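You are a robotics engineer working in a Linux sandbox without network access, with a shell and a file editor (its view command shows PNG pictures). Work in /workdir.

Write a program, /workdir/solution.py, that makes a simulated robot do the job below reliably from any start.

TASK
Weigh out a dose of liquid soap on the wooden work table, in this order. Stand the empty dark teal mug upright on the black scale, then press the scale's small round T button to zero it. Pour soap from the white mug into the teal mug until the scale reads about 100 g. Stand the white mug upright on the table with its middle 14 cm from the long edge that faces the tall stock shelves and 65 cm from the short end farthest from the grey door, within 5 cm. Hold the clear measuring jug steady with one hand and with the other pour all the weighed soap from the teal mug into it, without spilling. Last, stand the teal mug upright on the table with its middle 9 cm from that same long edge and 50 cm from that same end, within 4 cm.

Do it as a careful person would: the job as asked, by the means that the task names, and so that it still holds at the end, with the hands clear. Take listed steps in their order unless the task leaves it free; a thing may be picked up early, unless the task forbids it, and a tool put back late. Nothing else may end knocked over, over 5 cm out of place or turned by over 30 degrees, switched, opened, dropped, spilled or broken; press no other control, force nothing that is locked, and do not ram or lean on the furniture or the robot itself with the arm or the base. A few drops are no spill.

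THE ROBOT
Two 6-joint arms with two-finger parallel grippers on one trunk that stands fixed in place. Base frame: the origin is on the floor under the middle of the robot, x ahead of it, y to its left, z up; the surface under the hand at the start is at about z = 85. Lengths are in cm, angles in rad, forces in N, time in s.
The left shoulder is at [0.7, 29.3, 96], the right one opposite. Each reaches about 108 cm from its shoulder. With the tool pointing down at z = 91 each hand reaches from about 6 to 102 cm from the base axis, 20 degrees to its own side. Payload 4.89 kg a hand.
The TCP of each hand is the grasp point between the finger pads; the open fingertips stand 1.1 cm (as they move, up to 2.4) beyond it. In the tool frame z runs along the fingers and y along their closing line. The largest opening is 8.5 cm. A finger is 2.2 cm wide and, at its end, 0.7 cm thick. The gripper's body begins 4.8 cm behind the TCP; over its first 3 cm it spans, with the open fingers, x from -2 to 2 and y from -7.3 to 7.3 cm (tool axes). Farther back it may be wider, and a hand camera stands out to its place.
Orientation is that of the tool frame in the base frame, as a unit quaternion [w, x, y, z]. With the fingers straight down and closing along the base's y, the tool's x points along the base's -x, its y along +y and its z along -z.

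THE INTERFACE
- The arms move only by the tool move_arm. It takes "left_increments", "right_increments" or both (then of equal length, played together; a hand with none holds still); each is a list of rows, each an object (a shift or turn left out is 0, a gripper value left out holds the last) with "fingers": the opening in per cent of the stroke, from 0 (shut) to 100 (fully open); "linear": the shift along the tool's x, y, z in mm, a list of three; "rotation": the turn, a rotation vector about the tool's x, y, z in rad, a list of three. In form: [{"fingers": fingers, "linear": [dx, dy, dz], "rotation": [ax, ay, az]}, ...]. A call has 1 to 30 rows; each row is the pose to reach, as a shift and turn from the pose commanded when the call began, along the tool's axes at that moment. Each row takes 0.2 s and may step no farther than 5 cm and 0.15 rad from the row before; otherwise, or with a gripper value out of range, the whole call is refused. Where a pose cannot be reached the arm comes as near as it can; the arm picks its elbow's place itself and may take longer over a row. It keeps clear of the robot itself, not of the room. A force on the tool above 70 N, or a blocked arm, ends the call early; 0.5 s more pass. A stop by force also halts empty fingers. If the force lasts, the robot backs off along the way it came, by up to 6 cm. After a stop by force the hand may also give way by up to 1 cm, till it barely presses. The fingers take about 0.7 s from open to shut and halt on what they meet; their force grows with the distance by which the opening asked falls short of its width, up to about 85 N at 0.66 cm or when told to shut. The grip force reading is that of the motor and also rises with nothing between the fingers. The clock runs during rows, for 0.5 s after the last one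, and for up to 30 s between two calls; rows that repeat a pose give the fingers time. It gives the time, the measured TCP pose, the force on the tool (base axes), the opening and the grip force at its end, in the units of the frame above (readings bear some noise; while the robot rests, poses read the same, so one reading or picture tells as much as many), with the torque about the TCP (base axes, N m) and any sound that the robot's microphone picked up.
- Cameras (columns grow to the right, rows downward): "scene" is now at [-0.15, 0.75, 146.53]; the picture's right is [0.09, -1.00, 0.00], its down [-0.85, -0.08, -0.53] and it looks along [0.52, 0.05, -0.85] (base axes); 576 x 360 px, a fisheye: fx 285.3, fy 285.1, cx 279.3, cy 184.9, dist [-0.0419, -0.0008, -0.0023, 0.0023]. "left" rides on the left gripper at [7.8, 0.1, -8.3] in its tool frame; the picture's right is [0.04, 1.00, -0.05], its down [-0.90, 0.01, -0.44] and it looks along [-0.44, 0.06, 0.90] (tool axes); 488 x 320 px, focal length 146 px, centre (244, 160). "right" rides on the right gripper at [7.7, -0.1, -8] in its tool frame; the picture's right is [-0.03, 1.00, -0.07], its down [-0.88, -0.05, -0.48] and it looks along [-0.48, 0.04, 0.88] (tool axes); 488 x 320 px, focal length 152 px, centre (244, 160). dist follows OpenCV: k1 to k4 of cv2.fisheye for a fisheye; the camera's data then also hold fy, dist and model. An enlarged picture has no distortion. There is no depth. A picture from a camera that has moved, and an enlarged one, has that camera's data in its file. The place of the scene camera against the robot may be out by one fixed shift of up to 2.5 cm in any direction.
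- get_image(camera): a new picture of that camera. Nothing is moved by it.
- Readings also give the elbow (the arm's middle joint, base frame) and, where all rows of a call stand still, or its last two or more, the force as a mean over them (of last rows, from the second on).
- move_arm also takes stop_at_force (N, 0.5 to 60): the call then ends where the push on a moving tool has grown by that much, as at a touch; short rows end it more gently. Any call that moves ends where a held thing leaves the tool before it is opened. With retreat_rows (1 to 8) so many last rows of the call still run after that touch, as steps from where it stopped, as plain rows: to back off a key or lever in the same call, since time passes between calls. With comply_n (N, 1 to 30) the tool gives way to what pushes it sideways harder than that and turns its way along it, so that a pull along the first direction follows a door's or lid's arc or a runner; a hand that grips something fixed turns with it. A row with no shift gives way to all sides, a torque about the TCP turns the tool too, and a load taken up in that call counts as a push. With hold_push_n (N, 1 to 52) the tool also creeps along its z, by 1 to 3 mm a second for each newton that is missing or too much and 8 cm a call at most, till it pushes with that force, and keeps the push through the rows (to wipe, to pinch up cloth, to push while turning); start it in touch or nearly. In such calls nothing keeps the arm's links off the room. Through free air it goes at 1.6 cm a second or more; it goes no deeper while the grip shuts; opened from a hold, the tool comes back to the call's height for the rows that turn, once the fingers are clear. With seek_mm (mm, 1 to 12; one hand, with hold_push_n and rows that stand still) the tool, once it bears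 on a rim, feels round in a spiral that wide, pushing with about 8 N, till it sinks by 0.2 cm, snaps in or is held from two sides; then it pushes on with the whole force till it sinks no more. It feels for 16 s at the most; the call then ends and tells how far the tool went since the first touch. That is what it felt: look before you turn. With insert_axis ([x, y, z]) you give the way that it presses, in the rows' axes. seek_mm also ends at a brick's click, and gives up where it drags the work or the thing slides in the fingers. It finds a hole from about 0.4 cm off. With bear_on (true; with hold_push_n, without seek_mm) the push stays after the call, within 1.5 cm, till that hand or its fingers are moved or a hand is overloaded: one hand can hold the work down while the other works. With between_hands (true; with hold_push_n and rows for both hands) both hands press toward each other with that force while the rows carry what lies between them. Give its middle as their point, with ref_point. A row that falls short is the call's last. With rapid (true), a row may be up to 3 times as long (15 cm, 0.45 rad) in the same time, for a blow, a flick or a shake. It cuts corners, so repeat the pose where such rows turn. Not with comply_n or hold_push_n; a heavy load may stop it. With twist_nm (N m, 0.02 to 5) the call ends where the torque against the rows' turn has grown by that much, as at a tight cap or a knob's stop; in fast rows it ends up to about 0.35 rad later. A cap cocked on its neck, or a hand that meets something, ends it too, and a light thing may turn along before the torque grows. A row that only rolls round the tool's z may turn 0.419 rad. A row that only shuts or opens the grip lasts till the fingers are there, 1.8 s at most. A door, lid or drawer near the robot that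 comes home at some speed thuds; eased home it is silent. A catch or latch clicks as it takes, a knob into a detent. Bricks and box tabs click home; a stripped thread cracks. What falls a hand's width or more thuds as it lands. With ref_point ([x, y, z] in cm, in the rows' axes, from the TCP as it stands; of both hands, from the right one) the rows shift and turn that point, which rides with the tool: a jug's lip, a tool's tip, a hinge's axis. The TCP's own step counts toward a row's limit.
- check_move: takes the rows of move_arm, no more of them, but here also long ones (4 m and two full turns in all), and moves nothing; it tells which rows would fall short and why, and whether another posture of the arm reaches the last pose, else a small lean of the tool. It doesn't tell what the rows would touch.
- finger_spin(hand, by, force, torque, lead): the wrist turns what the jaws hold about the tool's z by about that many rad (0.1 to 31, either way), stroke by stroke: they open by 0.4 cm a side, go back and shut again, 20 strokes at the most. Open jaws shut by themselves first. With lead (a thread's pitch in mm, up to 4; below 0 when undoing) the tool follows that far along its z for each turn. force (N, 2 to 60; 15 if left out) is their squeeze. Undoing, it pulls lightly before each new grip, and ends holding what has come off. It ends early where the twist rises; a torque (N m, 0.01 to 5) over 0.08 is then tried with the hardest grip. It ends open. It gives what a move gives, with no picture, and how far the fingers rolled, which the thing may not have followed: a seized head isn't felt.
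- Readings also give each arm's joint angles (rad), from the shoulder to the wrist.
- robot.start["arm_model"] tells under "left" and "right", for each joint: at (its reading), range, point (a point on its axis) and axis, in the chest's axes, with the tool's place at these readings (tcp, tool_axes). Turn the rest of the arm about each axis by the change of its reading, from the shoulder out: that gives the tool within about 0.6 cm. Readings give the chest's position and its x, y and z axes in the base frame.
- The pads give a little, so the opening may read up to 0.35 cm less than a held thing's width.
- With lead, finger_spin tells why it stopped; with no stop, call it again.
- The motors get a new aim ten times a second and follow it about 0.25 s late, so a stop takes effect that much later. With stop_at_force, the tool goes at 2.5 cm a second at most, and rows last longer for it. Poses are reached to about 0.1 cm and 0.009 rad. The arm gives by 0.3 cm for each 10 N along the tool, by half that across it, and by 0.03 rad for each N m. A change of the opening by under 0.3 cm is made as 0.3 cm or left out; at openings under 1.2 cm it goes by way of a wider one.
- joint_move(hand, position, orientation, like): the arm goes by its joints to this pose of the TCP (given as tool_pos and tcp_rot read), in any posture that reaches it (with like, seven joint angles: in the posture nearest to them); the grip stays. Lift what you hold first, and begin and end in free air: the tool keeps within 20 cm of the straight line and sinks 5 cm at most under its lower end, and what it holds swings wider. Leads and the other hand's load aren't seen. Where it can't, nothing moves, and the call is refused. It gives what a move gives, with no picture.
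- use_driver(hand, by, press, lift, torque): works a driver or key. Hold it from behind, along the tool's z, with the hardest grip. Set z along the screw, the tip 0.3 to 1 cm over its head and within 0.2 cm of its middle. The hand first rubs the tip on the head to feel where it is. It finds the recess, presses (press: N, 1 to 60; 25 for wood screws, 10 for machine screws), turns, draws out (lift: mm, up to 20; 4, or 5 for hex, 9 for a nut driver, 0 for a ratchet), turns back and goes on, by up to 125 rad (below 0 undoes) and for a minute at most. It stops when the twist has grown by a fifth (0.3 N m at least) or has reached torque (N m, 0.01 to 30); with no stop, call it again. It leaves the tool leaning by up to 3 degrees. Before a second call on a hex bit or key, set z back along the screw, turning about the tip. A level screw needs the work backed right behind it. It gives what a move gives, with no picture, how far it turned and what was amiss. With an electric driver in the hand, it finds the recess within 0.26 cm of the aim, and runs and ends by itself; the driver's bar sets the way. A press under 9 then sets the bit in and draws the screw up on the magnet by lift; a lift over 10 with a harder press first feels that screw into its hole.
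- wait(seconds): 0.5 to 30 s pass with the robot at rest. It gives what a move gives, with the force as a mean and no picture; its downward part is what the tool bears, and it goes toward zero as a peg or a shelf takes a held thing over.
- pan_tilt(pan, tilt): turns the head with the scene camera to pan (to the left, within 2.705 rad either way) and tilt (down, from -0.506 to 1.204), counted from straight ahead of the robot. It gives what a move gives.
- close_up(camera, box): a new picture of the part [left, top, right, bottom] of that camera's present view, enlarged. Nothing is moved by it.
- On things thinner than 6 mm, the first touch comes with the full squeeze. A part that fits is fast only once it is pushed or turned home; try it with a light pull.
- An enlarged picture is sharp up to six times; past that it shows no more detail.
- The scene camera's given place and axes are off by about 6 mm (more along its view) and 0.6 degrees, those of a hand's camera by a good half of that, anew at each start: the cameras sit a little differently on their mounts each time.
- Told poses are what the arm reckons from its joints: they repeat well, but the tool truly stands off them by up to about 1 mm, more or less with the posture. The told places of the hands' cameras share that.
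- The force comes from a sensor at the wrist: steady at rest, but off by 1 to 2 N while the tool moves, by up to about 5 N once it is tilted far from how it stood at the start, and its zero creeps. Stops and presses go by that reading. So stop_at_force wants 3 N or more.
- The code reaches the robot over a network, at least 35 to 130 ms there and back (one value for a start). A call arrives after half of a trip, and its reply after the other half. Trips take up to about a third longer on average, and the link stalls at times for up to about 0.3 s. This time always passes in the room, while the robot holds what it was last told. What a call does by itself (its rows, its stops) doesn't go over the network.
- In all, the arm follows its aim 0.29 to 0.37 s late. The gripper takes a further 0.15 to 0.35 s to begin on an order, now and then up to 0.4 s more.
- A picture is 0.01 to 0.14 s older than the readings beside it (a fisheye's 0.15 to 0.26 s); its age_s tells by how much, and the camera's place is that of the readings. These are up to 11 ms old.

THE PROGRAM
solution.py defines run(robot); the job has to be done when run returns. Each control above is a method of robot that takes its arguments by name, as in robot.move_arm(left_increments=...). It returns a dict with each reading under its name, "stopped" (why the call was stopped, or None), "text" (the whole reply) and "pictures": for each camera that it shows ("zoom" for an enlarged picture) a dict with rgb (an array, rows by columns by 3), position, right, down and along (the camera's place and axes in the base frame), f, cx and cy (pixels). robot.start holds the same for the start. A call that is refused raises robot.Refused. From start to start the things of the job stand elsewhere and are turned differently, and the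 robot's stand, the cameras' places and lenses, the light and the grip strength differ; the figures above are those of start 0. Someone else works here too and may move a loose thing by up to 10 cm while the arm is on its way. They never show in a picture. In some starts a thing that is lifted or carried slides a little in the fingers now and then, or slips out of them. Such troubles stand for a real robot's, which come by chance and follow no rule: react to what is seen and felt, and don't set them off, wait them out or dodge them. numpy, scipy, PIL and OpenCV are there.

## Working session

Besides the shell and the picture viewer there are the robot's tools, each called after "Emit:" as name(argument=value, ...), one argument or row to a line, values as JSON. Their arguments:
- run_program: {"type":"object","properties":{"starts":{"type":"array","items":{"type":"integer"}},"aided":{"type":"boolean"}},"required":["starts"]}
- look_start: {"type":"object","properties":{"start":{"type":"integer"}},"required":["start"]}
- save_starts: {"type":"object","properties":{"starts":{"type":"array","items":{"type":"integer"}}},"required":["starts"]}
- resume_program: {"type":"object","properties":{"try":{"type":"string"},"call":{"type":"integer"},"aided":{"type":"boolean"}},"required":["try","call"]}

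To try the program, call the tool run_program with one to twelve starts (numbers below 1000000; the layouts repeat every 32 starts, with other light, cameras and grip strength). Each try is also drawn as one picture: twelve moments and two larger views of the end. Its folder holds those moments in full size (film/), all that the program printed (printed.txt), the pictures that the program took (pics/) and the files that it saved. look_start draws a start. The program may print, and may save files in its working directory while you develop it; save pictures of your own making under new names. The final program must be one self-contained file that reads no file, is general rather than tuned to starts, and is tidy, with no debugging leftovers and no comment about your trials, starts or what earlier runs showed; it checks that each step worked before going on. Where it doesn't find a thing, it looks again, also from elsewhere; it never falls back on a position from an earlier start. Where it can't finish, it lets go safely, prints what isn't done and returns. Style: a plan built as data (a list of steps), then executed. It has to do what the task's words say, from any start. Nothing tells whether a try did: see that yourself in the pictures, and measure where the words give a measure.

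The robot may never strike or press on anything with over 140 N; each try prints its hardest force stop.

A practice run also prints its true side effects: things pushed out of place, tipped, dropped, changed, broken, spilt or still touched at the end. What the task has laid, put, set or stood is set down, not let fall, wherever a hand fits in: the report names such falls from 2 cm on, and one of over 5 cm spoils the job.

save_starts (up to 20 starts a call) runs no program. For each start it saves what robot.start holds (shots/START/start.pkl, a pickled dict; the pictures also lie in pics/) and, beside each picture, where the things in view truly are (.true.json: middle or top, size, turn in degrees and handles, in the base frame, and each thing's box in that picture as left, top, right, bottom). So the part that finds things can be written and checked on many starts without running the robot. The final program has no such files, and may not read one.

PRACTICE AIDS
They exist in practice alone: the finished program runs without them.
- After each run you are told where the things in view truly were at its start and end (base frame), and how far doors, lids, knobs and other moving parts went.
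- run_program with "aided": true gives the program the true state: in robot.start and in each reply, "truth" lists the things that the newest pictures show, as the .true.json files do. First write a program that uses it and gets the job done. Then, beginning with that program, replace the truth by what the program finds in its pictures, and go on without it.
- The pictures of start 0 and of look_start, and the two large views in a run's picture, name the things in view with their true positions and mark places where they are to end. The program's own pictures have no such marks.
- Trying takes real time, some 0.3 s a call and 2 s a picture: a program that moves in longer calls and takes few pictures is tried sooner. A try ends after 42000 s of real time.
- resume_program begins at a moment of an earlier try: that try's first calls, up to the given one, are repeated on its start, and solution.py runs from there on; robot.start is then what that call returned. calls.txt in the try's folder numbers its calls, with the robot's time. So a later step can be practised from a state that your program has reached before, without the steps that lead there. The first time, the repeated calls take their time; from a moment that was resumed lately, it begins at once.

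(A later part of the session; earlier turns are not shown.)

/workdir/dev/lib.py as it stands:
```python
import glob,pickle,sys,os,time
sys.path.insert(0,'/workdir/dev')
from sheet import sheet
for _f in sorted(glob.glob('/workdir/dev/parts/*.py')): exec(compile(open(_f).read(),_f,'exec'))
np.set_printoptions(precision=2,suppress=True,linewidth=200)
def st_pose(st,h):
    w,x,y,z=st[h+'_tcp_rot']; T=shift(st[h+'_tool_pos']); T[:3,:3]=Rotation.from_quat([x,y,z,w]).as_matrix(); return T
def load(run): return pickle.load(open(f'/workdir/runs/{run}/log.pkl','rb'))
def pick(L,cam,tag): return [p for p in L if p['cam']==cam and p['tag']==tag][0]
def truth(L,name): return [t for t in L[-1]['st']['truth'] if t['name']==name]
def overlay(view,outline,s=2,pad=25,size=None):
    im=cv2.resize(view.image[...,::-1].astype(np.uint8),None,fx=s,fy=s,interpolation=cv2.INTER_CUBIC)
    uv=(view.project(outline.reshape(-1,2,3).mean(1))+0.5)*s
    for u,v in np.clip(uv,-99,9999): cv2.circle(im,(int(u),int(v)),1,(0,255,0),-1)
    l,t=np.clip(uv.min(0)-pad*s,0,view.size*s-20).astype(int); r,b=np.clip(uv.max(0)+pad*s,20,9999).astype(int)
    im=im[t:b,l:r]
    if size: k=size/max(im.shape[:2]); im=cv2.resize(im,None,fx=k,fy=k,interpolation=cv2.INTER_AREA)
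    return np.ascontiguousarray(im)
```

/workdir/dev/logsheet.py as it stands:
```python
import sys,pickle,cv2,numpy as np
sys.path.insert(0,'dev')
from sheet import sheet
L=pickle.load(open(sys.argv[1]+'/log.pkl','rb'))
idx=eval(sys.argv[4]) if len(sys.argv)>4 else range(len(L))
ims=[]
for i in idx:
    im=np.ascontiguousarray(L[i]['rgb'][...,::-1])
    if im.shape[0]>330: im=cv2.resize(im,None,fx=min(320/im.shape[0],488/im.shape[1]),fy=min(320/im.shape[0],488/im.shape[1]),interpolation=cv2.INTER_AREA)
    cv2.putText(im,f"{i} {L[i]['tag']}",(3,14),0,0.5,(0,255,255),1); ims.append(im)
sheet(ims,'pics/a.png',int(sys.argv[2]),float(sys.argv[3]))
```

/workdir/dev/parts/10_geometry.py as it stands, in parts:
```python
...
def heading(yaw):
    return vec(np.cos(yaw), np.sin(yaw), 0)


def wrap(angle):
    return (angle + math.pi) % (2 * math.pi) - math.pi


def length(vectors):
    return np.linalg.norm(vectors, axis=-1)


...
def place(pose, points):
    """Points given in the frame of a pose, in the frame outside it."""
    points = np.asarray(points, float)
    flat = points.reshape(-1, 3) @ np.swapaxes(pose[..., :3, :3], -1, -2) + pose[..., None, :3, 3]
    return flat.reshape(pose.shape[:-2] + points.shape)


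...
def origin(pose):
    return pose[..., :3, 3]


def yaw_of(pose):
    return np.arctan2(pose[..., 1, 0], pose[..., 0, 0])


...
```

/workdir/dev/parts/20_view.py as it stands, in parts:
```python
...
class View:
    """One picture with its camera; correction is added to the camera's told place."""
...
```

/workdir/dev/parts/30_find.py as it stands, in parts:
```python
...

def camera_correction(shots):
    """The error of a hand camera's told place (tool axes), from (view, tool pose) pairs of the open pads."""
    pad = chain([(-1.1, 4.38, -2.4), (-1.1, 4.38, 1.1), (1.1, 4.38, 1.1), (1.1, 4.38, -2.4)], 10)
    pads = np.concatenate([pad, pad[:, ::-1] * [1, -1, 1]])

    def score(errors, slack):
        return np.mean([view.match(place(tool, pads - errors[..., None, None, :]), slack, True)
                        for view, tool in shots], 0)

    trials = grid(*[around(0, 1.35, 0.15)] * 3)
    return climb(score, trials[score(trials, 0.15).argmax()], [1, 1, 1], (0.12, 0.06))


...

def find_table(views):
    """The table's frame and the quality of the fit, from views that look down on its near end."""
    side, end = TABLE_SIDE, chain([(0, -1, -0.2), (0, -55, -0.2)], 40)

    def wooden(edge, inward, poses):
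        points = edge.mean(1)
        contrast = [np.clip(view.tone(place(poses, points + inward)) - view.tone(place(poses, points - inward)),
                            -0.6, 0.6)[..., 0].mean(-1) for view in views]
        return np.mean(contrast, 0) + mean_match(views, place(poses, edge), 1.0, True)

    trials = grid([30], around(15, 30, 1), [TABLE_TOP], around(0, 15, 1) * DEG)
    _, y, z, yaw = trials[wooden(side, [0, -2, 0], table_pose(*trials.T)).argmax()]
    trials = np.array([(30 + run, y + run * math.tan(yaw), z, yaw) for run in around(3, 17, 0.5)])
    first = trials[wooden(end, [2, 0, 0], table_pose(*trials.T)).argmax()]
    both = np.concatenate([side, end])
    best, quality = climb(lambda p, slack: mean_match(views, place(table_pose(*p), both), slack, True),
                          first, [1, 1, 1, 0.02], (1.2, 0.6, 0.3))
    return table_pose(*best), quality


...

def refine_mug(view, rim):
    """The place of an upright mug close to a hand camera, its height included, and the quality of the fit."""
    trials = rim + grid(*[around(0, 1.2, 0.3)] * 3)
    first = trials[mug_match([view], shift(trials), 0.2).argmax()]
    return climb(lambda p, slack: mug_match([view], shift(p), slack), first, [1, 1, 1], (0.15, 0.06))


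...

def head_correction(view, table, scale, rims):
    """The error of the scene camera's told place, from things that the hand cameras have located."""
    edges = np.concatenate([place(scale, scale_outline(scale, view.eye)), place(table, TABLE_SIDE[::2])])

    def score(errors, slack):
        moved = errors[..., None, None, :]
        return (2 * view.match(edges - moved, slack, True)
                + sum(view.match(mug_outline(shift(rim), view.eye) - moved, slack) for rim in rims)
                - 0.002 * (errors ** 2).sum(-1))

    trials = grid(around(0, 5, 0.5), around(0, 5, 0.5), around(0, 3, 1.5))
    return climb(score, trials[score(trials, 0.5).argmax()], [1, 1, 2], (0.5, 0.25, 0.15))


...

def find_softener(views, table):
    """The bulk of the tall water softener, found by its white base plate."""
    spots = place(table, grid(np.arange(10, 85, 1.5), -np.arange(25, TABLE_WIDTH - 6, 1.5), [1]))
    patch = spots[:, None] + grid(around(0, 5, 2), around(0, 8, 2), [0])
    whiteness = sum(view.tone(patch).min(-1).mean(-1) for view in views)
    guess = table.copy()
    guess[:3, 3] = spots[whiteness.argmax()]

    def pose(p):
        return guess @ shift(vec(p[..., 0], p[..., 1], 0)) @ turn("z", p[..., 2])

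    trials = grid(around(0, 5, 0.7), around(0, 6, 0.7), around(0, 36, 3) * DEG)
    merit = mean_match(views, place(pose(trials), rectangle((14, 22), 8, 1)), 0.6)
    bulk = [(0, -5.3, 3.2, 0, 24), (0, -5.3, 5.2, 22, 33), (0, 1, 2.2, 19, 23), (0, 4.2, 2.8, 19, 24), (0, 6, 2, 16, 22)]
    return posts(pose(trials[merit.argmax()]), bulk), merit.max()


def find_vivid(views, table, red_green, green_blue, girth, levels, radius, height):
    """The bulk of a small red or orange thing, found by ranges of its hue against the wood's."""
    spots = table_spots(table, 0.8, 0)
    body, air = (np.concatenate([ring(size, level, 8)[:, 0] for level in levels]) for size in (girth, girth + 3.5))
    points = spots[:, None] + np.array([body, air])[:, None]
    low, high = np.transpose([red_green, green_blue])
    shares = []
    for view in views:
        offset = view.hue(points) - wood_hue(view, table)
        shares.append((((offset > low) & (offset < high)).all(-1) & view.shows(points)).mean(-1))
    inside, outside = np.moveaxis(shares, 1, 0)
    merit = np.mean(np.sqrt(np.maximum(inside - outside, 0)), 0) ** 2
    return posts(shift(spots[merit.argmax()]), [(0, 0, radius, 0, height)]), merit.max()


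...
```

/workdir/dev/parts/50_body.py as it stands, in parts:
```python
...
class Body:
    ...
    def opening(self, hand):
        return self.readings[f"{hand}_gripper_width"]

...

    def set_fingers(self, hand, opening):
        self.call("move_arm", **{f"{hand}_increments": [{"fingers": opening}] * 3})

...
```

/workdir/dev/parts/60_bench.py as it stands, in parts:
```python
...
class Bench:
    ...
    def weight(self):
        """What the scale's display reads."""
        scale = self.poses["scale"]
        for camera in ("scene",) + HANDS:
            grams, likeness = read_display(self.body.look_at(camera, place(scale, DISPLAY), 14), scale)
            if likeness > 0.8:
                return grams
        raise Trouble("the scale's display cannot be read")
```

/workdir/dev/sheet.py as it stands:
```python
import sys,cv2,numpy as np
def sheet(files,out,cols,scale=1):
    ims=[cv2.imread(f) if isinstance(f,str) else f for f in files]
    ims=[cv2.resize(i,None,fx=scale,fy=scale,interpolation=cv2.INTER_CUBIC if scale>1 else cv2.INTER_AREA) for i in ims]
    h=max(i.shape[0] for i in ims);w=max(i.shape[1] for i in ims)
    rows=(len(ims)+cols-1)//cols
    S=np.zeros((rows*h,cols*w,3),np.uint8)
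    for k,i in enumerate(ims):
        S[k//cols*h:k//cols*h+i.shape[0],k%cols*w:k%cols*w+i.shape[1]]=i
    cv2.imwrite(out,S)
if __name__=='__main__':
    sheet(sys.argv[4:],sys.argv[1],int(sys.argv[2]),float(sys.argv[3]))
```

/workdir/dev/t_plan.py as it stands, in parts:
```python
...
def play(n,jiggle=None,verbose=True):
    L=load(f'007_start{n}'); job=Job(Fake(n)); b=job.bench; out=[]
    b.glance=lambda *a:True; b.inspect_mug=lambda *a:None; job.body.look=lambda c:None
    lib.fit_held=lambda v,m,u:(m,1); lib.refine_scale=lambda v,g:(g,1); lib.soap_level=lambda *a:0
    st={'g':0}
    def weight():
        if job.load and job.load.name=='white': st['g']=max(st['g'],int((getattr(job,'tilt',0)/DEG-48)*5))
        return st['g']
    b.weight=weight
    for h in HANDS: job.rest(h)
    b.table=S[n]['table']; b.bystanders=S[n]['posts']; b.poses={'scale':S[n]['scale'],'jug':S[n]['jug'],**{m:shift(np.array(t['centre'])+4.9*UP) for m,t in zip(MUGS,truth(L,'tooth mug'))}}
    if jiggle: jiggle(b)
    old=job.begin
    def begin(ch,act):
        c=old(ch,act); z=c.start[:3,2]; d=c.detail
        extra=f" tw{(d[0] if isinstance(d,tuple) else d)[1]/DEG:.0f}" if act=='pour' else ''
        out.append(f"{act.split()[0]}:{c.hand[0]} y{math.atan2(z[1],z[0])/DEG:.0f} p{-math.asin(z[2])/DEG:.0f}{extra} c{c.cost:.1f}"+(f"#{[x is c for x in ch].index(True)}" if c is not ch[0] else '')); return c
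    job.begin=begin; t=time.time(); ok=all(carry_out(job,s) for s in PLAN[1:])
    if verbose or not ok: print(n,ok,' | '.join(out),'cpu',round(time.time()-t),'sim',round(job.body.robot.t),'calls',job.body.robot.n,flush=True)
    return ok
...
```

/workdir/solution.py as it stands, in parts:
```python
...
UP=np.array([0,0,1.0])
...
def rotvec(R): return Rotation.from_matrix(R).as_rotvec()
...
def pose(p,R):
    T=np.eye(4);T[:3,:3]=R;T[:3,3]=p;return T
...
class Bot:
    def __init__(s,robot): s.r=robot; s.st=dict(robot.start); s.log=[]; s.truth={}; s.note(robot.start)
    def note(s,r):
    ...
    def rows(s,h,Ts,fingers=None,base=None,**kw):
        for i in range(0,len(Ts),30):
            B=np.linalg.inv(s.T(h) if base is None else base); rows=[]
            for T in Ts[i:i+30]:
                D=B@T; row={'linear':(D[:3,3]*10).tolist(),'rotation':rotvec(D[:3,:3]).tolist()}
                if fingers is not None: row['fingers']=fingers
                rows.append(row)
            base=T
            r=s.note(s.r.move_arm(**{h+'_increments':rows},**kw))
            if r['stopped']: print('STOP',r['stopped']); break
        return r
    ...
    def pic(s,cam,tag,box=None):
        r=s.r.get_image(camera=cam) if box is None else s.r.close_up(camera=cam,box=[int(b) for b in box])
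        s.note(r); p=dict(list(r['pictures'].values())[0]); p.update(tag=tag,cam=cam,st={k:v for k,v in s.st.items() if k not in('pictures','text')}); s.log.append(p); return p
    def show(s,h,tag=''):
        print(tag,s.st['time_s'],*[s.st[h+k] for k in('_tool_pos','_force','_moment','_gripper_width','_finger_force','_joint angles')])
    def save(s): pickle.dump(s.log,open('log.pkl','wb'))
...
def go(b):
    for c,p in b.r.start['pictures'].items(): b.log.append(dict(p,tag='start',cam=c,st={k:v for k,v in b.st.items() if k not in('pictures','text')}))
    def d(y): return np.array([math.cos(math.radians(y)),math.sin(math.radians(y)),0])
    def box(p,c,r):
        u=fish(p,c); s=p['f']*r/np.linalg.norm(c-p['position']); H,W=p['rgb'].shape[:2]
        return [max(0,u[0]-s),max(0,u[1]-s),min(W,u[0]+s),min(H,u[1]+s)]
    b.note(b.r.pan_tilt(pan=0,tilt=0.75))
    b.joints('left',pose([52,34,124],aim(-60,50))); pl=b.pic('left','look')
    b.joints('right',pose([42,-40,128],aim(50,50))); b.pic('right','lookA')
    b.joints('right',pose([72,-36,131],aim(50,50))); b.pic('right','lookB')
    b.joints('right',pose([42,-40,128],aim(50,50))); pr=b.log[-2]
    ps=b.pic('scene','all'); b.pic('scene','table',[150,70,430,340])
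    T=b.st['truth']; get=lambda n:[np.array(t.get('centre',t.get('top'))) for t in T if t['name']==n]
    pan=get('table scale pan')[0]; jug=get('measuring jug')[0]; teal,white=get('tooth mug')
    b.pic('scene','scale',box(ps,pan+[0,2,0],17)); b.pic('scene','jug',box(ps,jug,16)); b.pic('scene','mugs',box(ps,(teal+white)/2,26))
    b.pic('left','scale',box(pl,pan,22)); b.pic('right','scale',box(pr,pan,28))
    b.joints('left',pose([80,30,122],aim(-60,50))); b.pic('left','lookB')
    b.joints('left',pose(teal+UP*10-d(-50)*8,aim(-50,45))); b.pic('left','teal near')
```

```bash
cd /workdir && ls runs/007_start1/pics | head -8; df -h . | tail -1; cat > dev/shim.py <<'E'


# ==== DEV SHIM
import pickle as _pk, traceback as _tb
np.set_printoptions(precision=2, suppress=True, linewidth=200)
_LOG, _PICS, _ST = [], [], {'t': 0, 'n': 0, 'truth': [], 'job': None, 'by': {}}
def _say(*a): _LOG.append(f"{_ST['n']:3d} {_ST['t']:6.1f} p{len(_PICS)-1:<3d} " + ' '.join(str(np.round(x, 2)) if isinstance(x, (float, np.floating, np.ndarray)) else str(x) for x in a))
def _err(name, pose):
    T = _ST['truth']; p = pose if pose.shape == (3,) else origin(pose)
    try:
        if name == 'scale':
            t = _ST['by']['table scale pan']; return np.append(place(pose, PAN) - t['top'], wrap(yaw_of(pose) - t['yaw'] * DEG) / DEG)
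        if name == 'jug':
            t = _ST['by']['measuring jug']; return np.append(p - t['centre'] + 1.35 * heading(t['yaw'] * DEG) - 7.25 * UP, wrap(yaw_of(pose) - t['yaw'] * DEG) / DEG)
        c = p - 4.9 * UP if pose.shape == (3,) else place(pose, -4.9 * UP)
        t = min([x for x in T if x['name'] == 'tooth mug'], key=lambda x: length(x['centre'] - c)); return np.append(c - t['centre'], t['tilt'])
    except Exception: return ''
def _wrap(owner, name, after):
    old = getattr(owner, name) if owner else globals()[name]
    def new(*a, **k):
        r = old(*a, **k); after(r, *a, **k); return r
    setattr(owner, name, new) if owner else globals().__setitem__(name, new)
def _call(r, body, control, **k):
    _ST['n'] += 1; _ST['t'] = body.readings['time_s']; _ST['truth'] = r.get('truth', []); _ST['by'].update({t['name']: t for t in _ST['truth']})
    if control in ('get_image', 'close_up'):
        j = _ST['job']; p = dict(list(r['pictures'].values())[0]); p['png'] = cv2.imencode('.png', p.pop('rgb'), [cv2.IMWRITE_PNG_COMPRESSION, 1])[1]
        p.update(cam=k['camera'], tag=' '.join(f.name for f in _tb.extract_stack()[-8:-2] if f.name not in ('new', 'look', 'look_at', 'run', 'carry_out', '<listcomp>'))[-32:], st={a: v for a, v in body.readings.items() if a not in ('pictures', 'arm_model')},
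                 corr=body.corrections[k['camera']].copy(), poses=dict(j.bench.poses), table=j.bench.table, by=j.bench.bystanders, grip=j.load.grip if j.load else None); _PICS.append(p)
    extra = {a: v for a, v in r.items() if ('sound' in a or 'hear' in a or 'micro' in a) and v}
    if r.get('stopped') or extra: _say('STOP', r.get('stopped'), extra, [np.round(r[h + '_force']).tolist() for h in HANDS if h + '_increments' in k])
_wrap(Body, 'call', _call)
_wrap(Bench, 'find', lambda r, b, name, views, near: _say('  find', name, len(views), origin(r[0]), 'q', r[1], 'err', _err(name, r[0])))
_wrap(None, 'refine_mug', lambda r, *a: _say('  refine', r[0], 'q', r[1], 'err', _err('mug', r[0])))
_wrap(None, 'refine_scale', lambda r, *a: _say('  refine scale q', r[1], 'err', _err('scale', r[0])))
_wrap(None, 'fit_held', lambda r, v, m, u: _say('  held d', origin(np.linalg.inv(m) @ r[0]), rotvec(np.linalg.inv(m) @ r[0])[1] / DEG, 'q', r[1], 'err', _err('mug', r[0])))
_wrap(None, 'read_display', lambda r, *a: _say('  read', r[0], 'q', r[1], 'tilt', getattr(_ST['job'], 'tilt', 0.) / DEG))
_wrap(None, 'soap_level', lambda r, *a: _say('  level', r))
_wrap(None, 'camera_correction', lambda r, *a: _say('  camera', r[0], 'q', r[1]))
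_wrap(None, 'head_correction', lambda r, *a: _say('  head', r[0], 'q', r[1]))
_wrap(None, 'find_table', lambda r, *a: _say('  table', origin(r[0]), yaw_of(r[0]) / DEG, 'q', r[1], 'goals', place(r[0], [65, -14, 0]), place(r[0], [50, -9, 0])))
_wrap(None, 'find_softener', lambda r, *a: _say('  softener', r[0][0, :2], r[0][-1, :2], 'q', r[1]))
_wrap(None, 'find_vivid', lambda r, *a: _say('  vivid', r[0][0, :2], 'q', r[1]))
_wrap(Body, 'set_fingers', lambda r, b, h, o: _say('  fingers', h, o, b.opening(h), b.readings[h + '_finger_force']))
def _begin(c, job, ch, act):
    z = c.start[:3, 2]; d = c.detail
    _say('BEGIN', act, c.hand, origin(c.start), f"y{math.atan2(z[1], z[0]) / DEG:.0f} p{-math.asin(z[2]) / DEG:.0f}", (d[0] if isinstance(d, tuple) else d) / DEG if act == 'pour' else '', 'cost', c.cost, '#', [x is c for x in ch].index(True))
_wrap(Job, 'begin', _begin)
_wrap(Job, '__init__', lambda r, j, robot: _ST.update(job=j))
_wrap(None, 'carry_out', lambda r, j, s: _say('STEP', s.words, r))
_print, _run = print, run
def print(*a): _say('PRINT', *a); _print(*a)
def run(robot):
    try: _run(robot)
    finally:
        open('log.txt', 'w').write('\n'.join(_LOG) + '\n'); _pk.dump(_PICS, open('log.pkl', 'wb'))
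E
cat > dev/build.sh <<'E'
cd /workdir; if [ "$1" = final ]; then cat dev/parts/*.py > solution.py; else cat dev/parts/*.py dev/shim.py > solution.py; fi; python -c "import solution"; rm -rf __pycache__
E
python - <<'E'
s=open('dev/lib.py').read()
s=s.replace("def load(run): return pickle.load(open(f'/workdir/runs/{run}/log.pkl','rb'))","""def load(run):
    L=pickle.load(open(f'/workdir/runs/{run}/log.pkl','rb'))
    for p in L:
        if 'png' in p: p['rgb']=cv2.imdecode(p.pop('png'),1)
    return L
def vw(p): return View(p,st_pose(p['st'],p['cam'])[:3,:3]@p['corr'] if p['cam']!='scene' else p['corr'])""")
open('dev/lib.py','w').write(s)
s=open('dev/logsheet.py').read()
s=s.replace("for i in idx:\n","for i in idx:\n    if 'png' in L[i]: L[i]['rgb']=cv2.imdecode(L[i]['png'],1)\n")
open('dev/logsheet.py','w').write(s)
E
bash dev/build.sh
```

```text
000_left.json
000_left.png
000_right.json
000_right.png
000_scene.json
000_scene.png
004_left.json
004_left.png
/dev/vda        252G  1.7G   80G   3% /
```

Emit:
run_program(
  starts=[0,1],
  aided=true,
)

```text
start 0: the program ran to its end; ended at 230 s after 122 calls; force stops 0; side effects: none; picture: runs/008_start0/film.png
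truly, at the start (base frame, cm): tooth mug middle [85.9, 6.0, 89.9], turned 46.0 degrees; table scale pan top [66.1, -1.6, 86.8], turned 173.0 degrees; tooth mug middle [100.9, -11.9, 89.9], turned -68.0 degrees; work table top [128.6, -4.7, 85.0], turned 176.0 degrees; measuring jug middle [44.5, 1.5, 92.2], turned -70.0 degrees
truly, at the end (base frame, cm): tooth mug middle [66.1, -1.6, 91.7], turned 16.0 degrees; table scale pan top [66.1, -1.6, 86.8], turned 173.0 degrees; table scale tare button middle [61.9, 9.4, 86.9], slid to -0.0 (shut 0.0, open 0.2); tooth mug middle [100.9, -11.9, 89.9], turned -68.0 degrees; work table top [128.6, -4.7, 85.0], turned 176.0 degrees; measuring jug middle [44.5, 1.5, 92.2], turned -70.0 degrees; bath thermometer middle [43.1, -23.3, 85.6], turned -142.0 degrees
truly, parts that move: water softener tap turns from 0 (shut) to 90 (open) degrees: 0 at the start, 0 to 0 on the way, 0 at the end; guest shampoo flip top turns from 0 (shut) to 150 (open) degrees: -0 at the start, -0 to -0 on the way, -0 at the end; table scale tare button slides from 0 (shut) to 2 (open) mm: -0 at the start, -0 to 0.9 on the way, -0 at the end; plasters drawer slides from 0 (shut) to 272 (open) mm: 0 at the start, 0 to 0 on the way, 0 at the end; cloths drawer slides from 0 (shut) to 272 (open) mm: 0 at the start, 0 to 0 on the way, 0 at the end
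Trouble while trying to pour 100 g of soap into the teal mug: the white mug does not stand where it should.
Trouble while trying to pour 100 g of soap into the teal mug: the white mug does not stand where it should.
Trouble while trying to pour 100 g of soap into the teal mug: the white mug does not stand where it should.
Trouble while trying to pour 100 g of soap into the teal mug: the white mug does not stand where it should.
Not done: pour 100 g of soap into the teal mug; stand the white mug at its place; hold the jug and pour the soap into it; stand the teal mug at its place; make sure that the white mug is still at its place; make sure that the teal mug is still at its place; bring the hands clear.

start 1: the program ran to its end; ended at 368 s after 221 calls; force stops 0; side effects: none; picture: runs/008_start1/film.png
truly, at the start (base frame, cm): tooth mug middle [80.2, 11.1, 88.9], turned -169.0 degrees; table scale pan top [60.6, 14.1, 85.8], turned -180.0 degrees; tooth mug middle [91.5, 5.0, 88.9], turned -97.0 degrees; work table top [123.8, 20.7, 84.0], turned -175.0 degrees; measuring jug middle [41.4, 13.1, 91.3], turned 85.0 degrees; nail brush middle [38.7, -1.2, 85.8], turned -158.0 degrees; bath thermometer middle [41.7, -19.5, 84.6], turned 170.0 degrees
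truly, at the end (base frame, cm): tooth mug middle [78.3, 22.1, 88.9], turned 26.0 degrees; table scale pan top [60.6, 14.1, 85.8], turned -180.0 degrees; tooth mug middle [93.7, 18.6, 88.9], turned -66.0 degrees; work table top [123.8, 20.7, 84.0], turned -175.0 degrees; measuring jug middle [41.2, 13.1, 91.3], turned 88.0 degrees
truly, parts that move: water softener tap turns from 0 (shut) to 90 (open) degrees: 0 at the start, 0 to 0 on the way, 0 at the end; table scale tare button slides from 0 (shut) to 2 (open) mm: -0 at the start, -0 to 2 on the way, -0 at the end; guest shampoo flip top turns from 0 (shut) to 150 (open) degrees: -0 at the start, -0 to -0 on the way, -0 at the end; plasters drawer slides from 0 (shut) to 272 (open) mm: 0 at the start, 0 to 0 on the way, 0 at the end; cloths drawer slides from 0 (shut) to 272 (open) mm: 0 at the start, 0 to 0 on the way, 0 at the end
The job is done.
```

```bash
cd /workdir; cut -c1-150 runs/008_start0/log.txt | head -62; echo; cut -c1-150 runs/008_start1/log.txt | sed -n '36,200p'; du -sh runs/008_start1
```

```text
 13   25.7 p4     camera [ 0.32  0.13 -0.3 ] q 0.63
 13   25.7 p4     camera [ 0.3 -0.2  0.4] q 0.57
 13   25.7 p4     table [35.08 17.1  85.04] -4.55 q 0.73 goals [98.77 -2.01 85.04] [84.21  4.16 85.04]
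 13   25.7 p4     find scale 4 [66.25  0.1  86.84] q 0.74 err [-0.08 -0.09  0.04 -0.3 ]
 13   25.7 p4     find teal 4 [86.    5.86 94.84] q 0.67 err [ 0.1  -0.14  0.04  0.  ]
 13   25.7 p4     find white 4 [100.8  -11.88  94.84] q 0.44 err [-0.1   0.02  0.04  0.  ]
 18   25.7 p9     head [-1.11  0.26  1.03] q 2.82
 19   25.7 p10    softener [ 84.8  -48.95] [ 85.7  -37.69] q 0.43
 19   25.7 p10    vivid [ 81.62 -18.3 ] q 0.45
 19   25.7 p10    vivid [ 74.8  -23.38] q 0.38
 21   25.7 p12    find jug 1 [43.89  2.87 99.54] q 0.35 err [-0.15  0.1   0.09 -3.06]
 21   25.7 p12  STEP find the table and the things on it True
 22   25.7 p13    find teal 1 [85.96  6.08 94.84] q 0.55 err [0.06 0.08 0.04 0.  ]
 23   25.7 p14    find scale 1 [66.25  0.12 86.84] q 0.73 err [-0.07 -0.07  0.04 -0.04]
 24   25.7 p15    find jug 1 [43.86  2.86 99.54] q 0.39 err [-0.18  0.09  0.09 -1.38]
 25   25.7 p16    find teal 1 [85.97  6.08 94.84] q 0.56 err [0.07 0.08 0.04 0.  ]
 26   25.7 p17    find white 1 [101.26 -11.9   94.84] q 0.25 err [ 0.36 -0.    0.04  0.  ]
 27   38.9 p17  BEGIN grip the teal mug left [86.83 12.21 97.3 ] y-98 p45  cost 0.2 # 0
 28   38.9 p18    find teal 1 [85.89  5.88 94.84] q 0.58 err [-0.01 -0.12  0.04  0.  ]
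 28   38.9 p18    refine [85.91  5.97 95.  ] q 0.7 err [ 0.01 -0.03  0.2   0.  ]
 30   41.6 p19    find teal 1 [85.9   6.07 94.84] q 0.56 err [-0.    0.07  0.04  0.  ]
 30   41.6 p19    refine [85.91  6.09 95.21] q 0.77 err [0.01 0.09 0.41 0.  ]
 32   44.7 p20    held d [ 0.16  0.01 -0.02] 0.0 q 0.72 err [-0.   -0.07  0.38  0.  ]
 34   48.4 p20    fingers left 60 6.84 84.5
 36   50.9 p21    held d [ 0.04  0.02 -0.03] -0.04 q 0.72 err [-0.01 -0.1   0.4   0.  ]
 37   55.5 p21  BEGIN stand the teal mug there left [66.45 -1.16 99.53] y-128 p45  cost 0.04 # 0
 39   55.5 p23    find scale 2 [66.25  0.09 86.84] q 0.42 err [-0.07 -0.1   0.04  0.02]
 40   55.5 p24    held d [0.01 0.02 0.02] -0.14 q 0.68 err [-0.07 -0.1   0.38  0.  ]
 42   61.8 p24  STOP stopped in row 13 (left hand): the force on the tool changed by as much as was asked; the commanded pose now lies on the row's li
 43   63.7 p24    fingers left 100 8.51 0.0
 45   66.7 p25    find teal 1 [66.03 -1.7  96.64] q 0.59 err [-0.07 -0.1   0.04  0.  ]
 45   66.7 p25    refine [66.15 -1.59 96.93] q 0.69 err [0.05 0.01 0.33 0.  ]
 45   66.7 p25  STEP stand the teal mug on the scale True
 47   71.9 p26    find scale 1 [66.26  0.11 86.84] q 0.65 err [-0.06 -0.08  0.04  0.01]
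 48   71.9 p27    find jug 1 [43.87  2.84 99.54] q 0.39 err [-0.17  0.07  0.09 -1.19]
 49   71.9 p28    find teal 1 [66.15 -1.58 96.64] q 0.51 err [0.05 0.02 0.04 0.  ]
 50   71.9 p29    find white 1 [101.24 -11.91  94.84] q 0.25 err [ 0.34 -0.01  0.04  0.  ]
 51   71.9 p30    find teal 1 [66.15 -1.58 96.64] q 0.51 err [0.05 0.02 0.04 0.  ]
 52   77.8 p30  BEGIN press the button left [61.87  9.46 95.56] y-98 p65  cost 0.35 # 0
 54   77.8 p32    find scale 2 [66.27  0.08 86.84] q 0.54 err [-0.06 -0.11  0.04 -0.32]
 55   77.8 p33    refine scale q 0.56 err [-0.1  -0.19  0.02 -0.69]
 56   81.1 p33    fingers left 0 0.0 60.0
 58   85.9 p33  STOP stopped in row 9 (left hand): the force on the tool changed by as much as was asked; the commanded pose now lies on the row's lin
 61   94.8 p33    fingers left 100 8.51 0.2
 62   94.8 p34    read 0 q 0.96 tilt 0.0
 62   94.8 p34  STEP zero the scale True
 63   94.8 p35    read 0 q 0.96 tilt 0.0
 64   94.8 p36    find scale 1 [66.27  0.11 86.84] q 0.65 err [-0.04 -0.07  0.04  0.1 ]
 65   94.8 p37    find jug 1 [43.89  2.84 99.54] q 0.39 err [-0.15  0.07  0.09 -1.07]
 66   94.8 p38    find teal 1 [66.15 -1.58 96.64] q 0.51 err [0.05 0.02 0.04 0.  ]
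 67   94.8 p39    find white 1 [101.24 -11.9   94.84] q 0.25 err [0.34 0.   0.04 0.  ]
 69  109.6 p39  BEGIN grip the white mug right [ 95.65 -10.5   98.2 ] y-15 p55  cost 1.45 # 0
 70  109.6 p40    find white 1 [101.04 -11.89  94.84] q 0.23 err [0.14 0.01 0.04 0.  ]
 70  109.6 p40    refine [101.79 -12.17  93.59] q 0.26 err [ 0.89 -0.27 -1.21  0.  ]
 72  112.3 p41    find white 1 [101.04 -11.94  94.84] q 0.19 err [ 0.14 -0.04  0.04  0.  ]
 73  112.3 p42    find white 1 [107.45 -18.07  94.84] q 0.11 err [ 6.55 -6.17  0.04  0.  ]
 73  112.3 p42  PRINT Trouble while trying to pour 100 g of soap into the teal mug: the white mug does not stand where it should.
 74  114.1 p42    fingers right 100 8.51 0.0
 78  129.0 p43    read 0 q 0.96 tilt 0.0
 79  129.0 p44    find scale 1 [66.26  0.1  86.84] q 0.65 err [-0.05 -0.08  0.04  0.04]
 80  129.0 p45    find jug 1 [43.86  2.86 99.54] q 0.39 err [-0.17  0.09  0.09 -1.19]
 81  129.0 p46    find teal 1 [66.16 -1.58 96.64] q 0.52 err [0.06 0.02 0.04 0.  ]

 49   72.6 p28    find teal 1 [60.12 13.6  95.86] q 0.49 err [-0.18 -0.2   0.26  0.  ]
 50   72.6 p29    find white 1 [91.49  4.75 94.06] q 0.32 err [-0.01 -0.25  0.26  0.  ]
 51   72.6 p30    find teal 1 [60.12 13.57 95.86] q 0.48 err [-0.18 -0.23  0.26  0.  ]
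 52   77.9 p30  BEGIN press the button left [54.65 24.21 94.77] y-90 p65  cost 0.36 # 0
 54   77.9 p32    find scale 2 [60.31 15.74 86.06] q 0.57 err [-0.3  -0.16  0.26 -0.59]
 55   77.9 p33    refine scale q 0.56 err [-0.36 -0.11  0.21 -1.32]
 56   81.3 p33    fingers left 0 0.0 64.1
 58   86.3 p33  STOP stopped in row 10 (left hand): the force on the tool changed by as much as was asked; the commanded pose now lies on the row's li
 61   94.7 p33    fingers left 100 8.49 0.1
 62   94.7 p34    read 0 q 0.96 tilt 0.0
 62   94.7 p34  STEP zero the scale True
 63   94.7 p35    read 0 q 0.96 tilt 0.0
 64   94.7 p36    find scale 1 [60.28 15.71 86.06] q 0.65 err [-0.32 -0.19  0.26 -0.2 ]
 65   94.7 p37    find jug 1 [40.89 11.41 98.76] q 0.41 err [-0.39 -0.35  0.21  2.14]
 66   94.7 p38    find teal 1 [60.11 13.57 95.86] q 0.48 err [-0.19 -0.23  0.26  0.  ]
 67   94.7 p39    find white 1 [91.49  4.76 94.06] q 0.32 err [-0.01 -0.24  0.26  0.  ]
 68  103.4 p39  BEGIN grip the white mug left [91.4  11.37 96.51] y-90 p45  cost 0.55 # 0
 69  103.4 p40    find white 1 [91.5   4.61 94.06] q 0.34 err [-0.   -0.39  0.26  0.  ]
 69  103.4 p40    refine [91.53  4.94 94.25] q 0.64 err [ 0.03 -0.06  0.45  0.  ]
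 71  106.2 p41    find white 1 [91.58  4.49 94.06] q 0.44 err [ 0.08 -0.51  0.26  0.  ]
 71  106.2 p41    refine [91.67  4.4  93.54] q 0.54 err [ 0.17 -0.6  -0.26  0.  ]
 73  109.6 p42    held d [-0.41 -0.11  0.64] 0.0 q 0.58 err [-0.04 -0.09  0.38  0.  ]
 75  113.4 p42    fingers left 60 6.85 78.9
 77  116.0 p43    held d [-0.04  0.01 -0.  ] -0.27 q 0.6 err [-0.02 -0.14  0.38  0.  ]
 78  122.1 p43  BEGIN pour left [ 65.09  21.97 103.87] y-120 p45 [-120.    0.] cost 0.15 # 0
 79  122.1 p44    held d [-0.04 -0.   -0.04] -0.85 q 0.61 err [-0.08 -0.13  0.38  0.  ]
 82  122.1 p47    find teal 3 [60.05 13.56 95.86] q 0.39 err [-0.25 -0.24  0.26  0.  ]
 84  126.8 p48    read 0 q 0.95 tilt 30.0
 85  126.8 p49    held d [0.03 0.01 0.  ] -0.0 q 0.57 err [-0.15 -0.24  0.26 31.  ]
 87  128.5 p50    read 0 q 0.96 tilt 30.0
 89  130.2 p51    held d [0.   0.   0.02] -0.0 q 0.57 err [-0.13 -0.32  0.23 34.  ]
 91  131.8 p52    read 0 q 0.96 tilt 33.0
 93  133.5 p53    held d [ 0.01 -0.02  0.  ] -0.0 q 0.56 err [-0.19 -0.23  0.22 37.  ]
 95  135.1 p54    read 0 q 0.96 tilt 36.0
 97  136.9 p55    held d [0.01 0.01 0.  ] 0.0 q 0.58 err [-0.12 -0.29  0.17 40.  ]
 99  138.6 p56    read 0 q 0.96 tilt 39.0
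101  140.3 p57    held d [-0.02 -0.01  0.  ] 0.0 q 0.59 err [-0.16 -0.29  0.21 43.  ]
103  141.9 p58    read 0 q 0.95 tilt 42.0
105  143.6 p59    held d [-0.01  0.02 -0.02] -0.0 q 0.58 err [-0.1  -0.32  0.09 46.  ]
107  145.2 p60    read 0 q 0.96 tilt 45.0
109  146.9 p61    held d [-0.02 -0.02 -0.02] -0.0 q 0.6 err [-0.13 -0.26  0.09 49.  ]
111  148.6 p62    read 0 q 0.96 tilt 48.0
113  150.3 p63    held d [-0.01  0.    0.01] -0.0 q 0.6 err [-0.2  -0.28  0.1  52.  ]
115  151.9 p64    read 0 q 0.96 tilt 51.0
117  153.6 p65    held d [-0.03  0.01 -0.02] 0.0 q 0.58 err [-0.14 -0.33  0.12 55.  ]
119  155.2 p66    read 17 q 0.91 tilt 54.0
121  156.9 p67    held d [-0.01 -0.01 -0.03] -0.0 q 0.58 err [-0.15 -0.32  0.08 58.  ]
123  158.5 p68    read 17 q 0.91 tilt 57.0
125  160.2 p69    held d [-0.01 -0.   -0.04] 0.0 q 0.55 err [-0.15 -0.32  0.04 61.  ]
127  161.8 p70    read 41 q 0.92 tilt 60.0
129  163.5 p71    held d [-0.01 -0.01 -0.03] -0.0 q 0.54 err [-0.19 -0.24  0.06 64.  ]
131  165.2 p72    read 62 q 0.94 tilt 63.0
133  166.7 p73    held d [ 0.01 -0.02 -0.  ] -0.0 q 0.55 err [-0.21 -0.33  0.06 66.  ]
135  168.3 p74    read 63 q 0.93 tilt 64.7
137  169.8 p75    held d [ 0.   -0.01 -0.  ] 0.0 q 0.55 err [-0.17 -0.31 -0.04 68.  ]
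139  171.4 p76    read 82 q 0.95 tilt 67.29
141  172.5 p77    held d [-0.03 -0.01 -0.01] 0.0 q 0.55 err [-0.15 -0.31  0.06 69.  ]
143  174.1 p78    read 82 q 0.95 tilt 67.69
145  175.4 p79    held d [ 0.01 -0.02  0.01] -0.0 q 0.55 err [-0.15 -0.3  -0.02 70.  ]
147  177.1 p80    read 82 q 0.94 tilt 68.98
149  178.4 p81    held d [-0.01 -0.    0.  ] -0.0 q 0.53 err [-0.13 -0.34  0.03 71.  ]
151  180.0 p82    read 99 q 0.95 tilt 70.26
154  185.3 p83    read 102 q 0.8 tilt 60.26
159  195.5 p84    read 102 q 0.8 tilt 0.0
159  195.5 p84  STEP pour 100 g of soap into the teal mug True
160  201.3 p84  BEGIN stand the white mug there left [93.39 19.06 96.21] y-60 p46  cost 0.22 # 0
161  201.3 p85    held d [ 0.03 -0.03  0.01] 0.19 q 0.62 err [ 0.12 -0.13  0.4   1.  ]
163  206.8 p85  STOP stopped in row 14 (left hand): the force on the tool changed by as much as was asked; the commanded pose now lies on the row's li
164  208.6 p85    fingers left 100 8.49 0.1
166  211.6 p86    find white 1 [93.76 18.59 94.06] q 0.5 err [ 0.06 -0.01  0.26  0.  ]
166  211.6 p86    refine [93.66 18.69 94.39] q 0.67 err [-0.04  0.09  0.59  0.  ]
166  211.6 p86  STEP stand the white mug at its place True
168  216.3 p87    find scale 1 [60.29 15.71 86.06] q 0.65 err [-0.31 -0.19  0.26 -0.13]
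169  216.3 p88    find jug 1 [40.9  11.41 98.76] q 0.41 err [-0.39 -0.34  0.21  2.53]
170  216.3 p89    find teal 1 [60.11 13.58 95.86] q 0.48 err [-0.19 -0.22  0.26  0.  ]
171  216.3 p90    find white 1 [93.62 18.42 94.06] q 0.37 err [-0.08 -0.18  0.26  0.  ]
172  225.4 p90  BEGIN grip the teal mug right [59.55  7.49 98.61] y82 p45  cost 1.09 # 0
173  225.4 p91    find teal 1 [60.31 13.65 95.86] q 0.52 err [ 0.01 -0.15  0.26  0.  ]
173  225.4 p91    refine [60.31 13.52 96.04] q 0.69 err [ 0.01 -0.28  0.44  0.  ]
175  228.2 p92    find teal 1 [60.32 13.78 95.86] q 0.42 err [ 0.02 -0.02  0.26  0.  ]
175  228.2 p92    refine [60.3  13.59 96.04] q 0.73 err [ 0.   -0.21  0.44  0.  ]
177  231.3 p93    held d [ 0.1  -0.01  0.02] 0.0 q 0.71 err [ 0.03 -0.11  0.46  0.  ]
179  234.7 p93    fingers right 60 6.88 78.9
181  237.3 p94    held d [ 0.02  0.   -0.01] 0.04 q 0.69 err [ 0.01 -0.16  0.46  0.  ]
182  243.4 p94  BEGIN pour right [ 30.14   4.47 113.47] y80 p45 [30. 50.] cost 0.52 # 0
183  246.7 p94  BEGIN take the jug's handle left [ 41.66  27.42 100.11] y-93 p33  cost 0.01 # 0
185  246.7 p96    find jug 2 [41.25 11.66 98.76] q 0.28 err [-0.03 -0.1   0.21  0.12]
187  255.3 p96    fingers left 18 2.17 77.3
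188  255.3 p97    held d [ 0.04  0.02 -0.03] 1.38 q 0.74 err [ 0.01 -0.16  0.38  0.  ]
191  262.2 p98    held d [-0.03 -0.   -0.02] -0.0 q 0.66 err [ 0.22 -0.04  0.41 49.  ]
194  271.4 p99    held d [-0.04 -0.01 -0.  ] -0.0 q 0.62 err [ 0.38  0.    0.28 74.  ]
197  280.5 p100   held d [-0.01 -0.01  0.04] 0.0 q 0.54 err [ 0.46  0.11  0.1  94.  ]
200  305.3 p101   held d [-0.02  0.01  0.04] -0.0 q 0.6 err [  0.52   0.09  -0.08 121.  ]
205  318.6 p102   held d [-0.04 -0.03 -0.01] -1.99 q 0.73 err [-0.04 -0.04  0.36  1.  ]
205  318.6 p102   level 0.5
206  321.2 p102   fingers left 100 8.49 0.0
207  324.2 p102 STEP hold the jug and pour the soap into it True
211  344.4 p102 BEGIN stand the teal mug there right [77.54 22.22 96.88] y-15 p45  cost 0.3 # 0
212  344.4 p103   held d [ 0.05  0.01 -0.02] 0.56 q 0.71 err [ 0.06 -0.02  0.44  1.  ]
214  349.9 p103 STOP stopped in row 14 (right hand): the force on the tool changed by as much as was asked; the commanded pose now lies on the row's l
215  351.7 p103   fingers right 100 8.49 0.0
217  354.7 p104   find teal 1 [78.29 22.06 94.06] q 0.56 err [-0.01 -0.04  0.26  0.  ]
217  354.7 p104   refine [78.3  22.06 93.99] q 0.69 err [ 0.   -0.04  0.19  0.  ]
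217  354.7 p104 STEP stand the teal mug at its place True
220  367.7 p105   find white 1 [93.6  18.43 94.06] q 0.44 err [-0.1  -0.17  0.26  0.  ]
220  367.7 p105 STEP make sure that the white mug is still at its place True
221  367.7 p106   find teal 1 [78.13 21.92 94.06] q 0.53 err [-0.17 -0.18  0.26  0.  ]
221  367.7 p106 STEP make sure that the teal mug is still at its place True
221  367.7 p106 STEP bring the hands clear True
221  367.7 p106 PRINT The job is done.
88M	runs/008_start1
```

View /workdir/runs/008_start1/film.png

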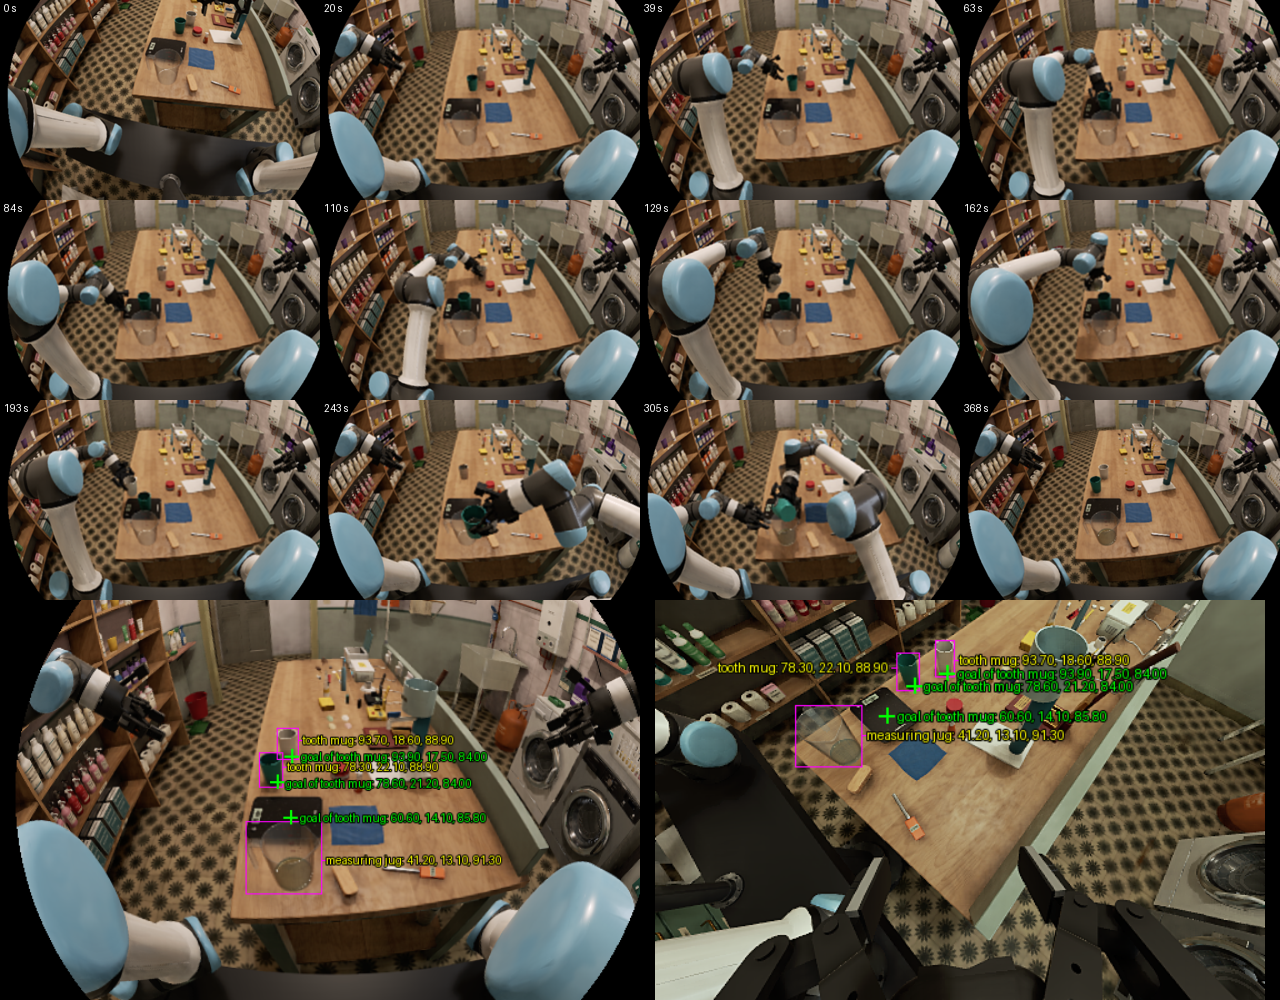

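```bash
cd /workdir && python dev/logsheet.py runs/008_start0 4 1 "[17,40,41,42]" && cp pics/a.png pics/b.png && python dev/logsheet.py runs/008_start1 5 0.8 "[63,65,67,69,71,73,75,77,79,81,66,68,74,82,83]"; sed -n 112,156p runs/008_start1/calls.txt | cut -c1-100; ls -l --time-style=full-iso runs/008_start1/pics | awk '{print $7,$9}' | grep png | sed -n '1p;20p;50p;80p;110p'
```

```text
112 150.3 s move_arm
113 150.3 s get_image
114 151.9 s wait
115 151.9 s close_up
116 153.6 s move_arm
117 153.7 s get_image
118 155.2 s wait
119 155.3 s close_up
120 156.9 s move_arm
121 157.0 s get_image
122 158.5 s wait
123 158.6 s close_up
124 160.2 s move_arm
125 160.3 s get_image
126 161.8 s wait
127 161.9 s close_up
128 163.5 s move_arm
129 163.6 s get_image
130 165.2 s wait
131 165.2 s close_up
132 166.7 s move_arm
133 166.7 s get_image
134 168.3 s wait
135 168.4 s close_up
136 169.8 s move_arm
137 169.8 s get_image
138 171.4 s wait
139 171.5 s close_up
140 172.5 s move_arm
141 172.6 s get_image
142 174.1 s wait
143 174.2 s close_up
144 175.4 s move_arm
145 175.5 s get_image
146 177.1 s wait
147 177.2 s close_up
148 178.4 s move_arm
149 178.5 s get_image
150 180.0 s wait
151 180.1 s close_up
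152 181.7 s move_arm
153 185.3 s wait
154 185.4 s close_up
155 188.0 s move_arm
156 190.6 s wait
00:00:00.000000000 000_left.png
00:00:00.000000000 030_zoom.png
00:00:00.000000000 100_left.png
00:00:00.000000000 164_zoom.png
00:00:00.000000000 258_zoom.png
```

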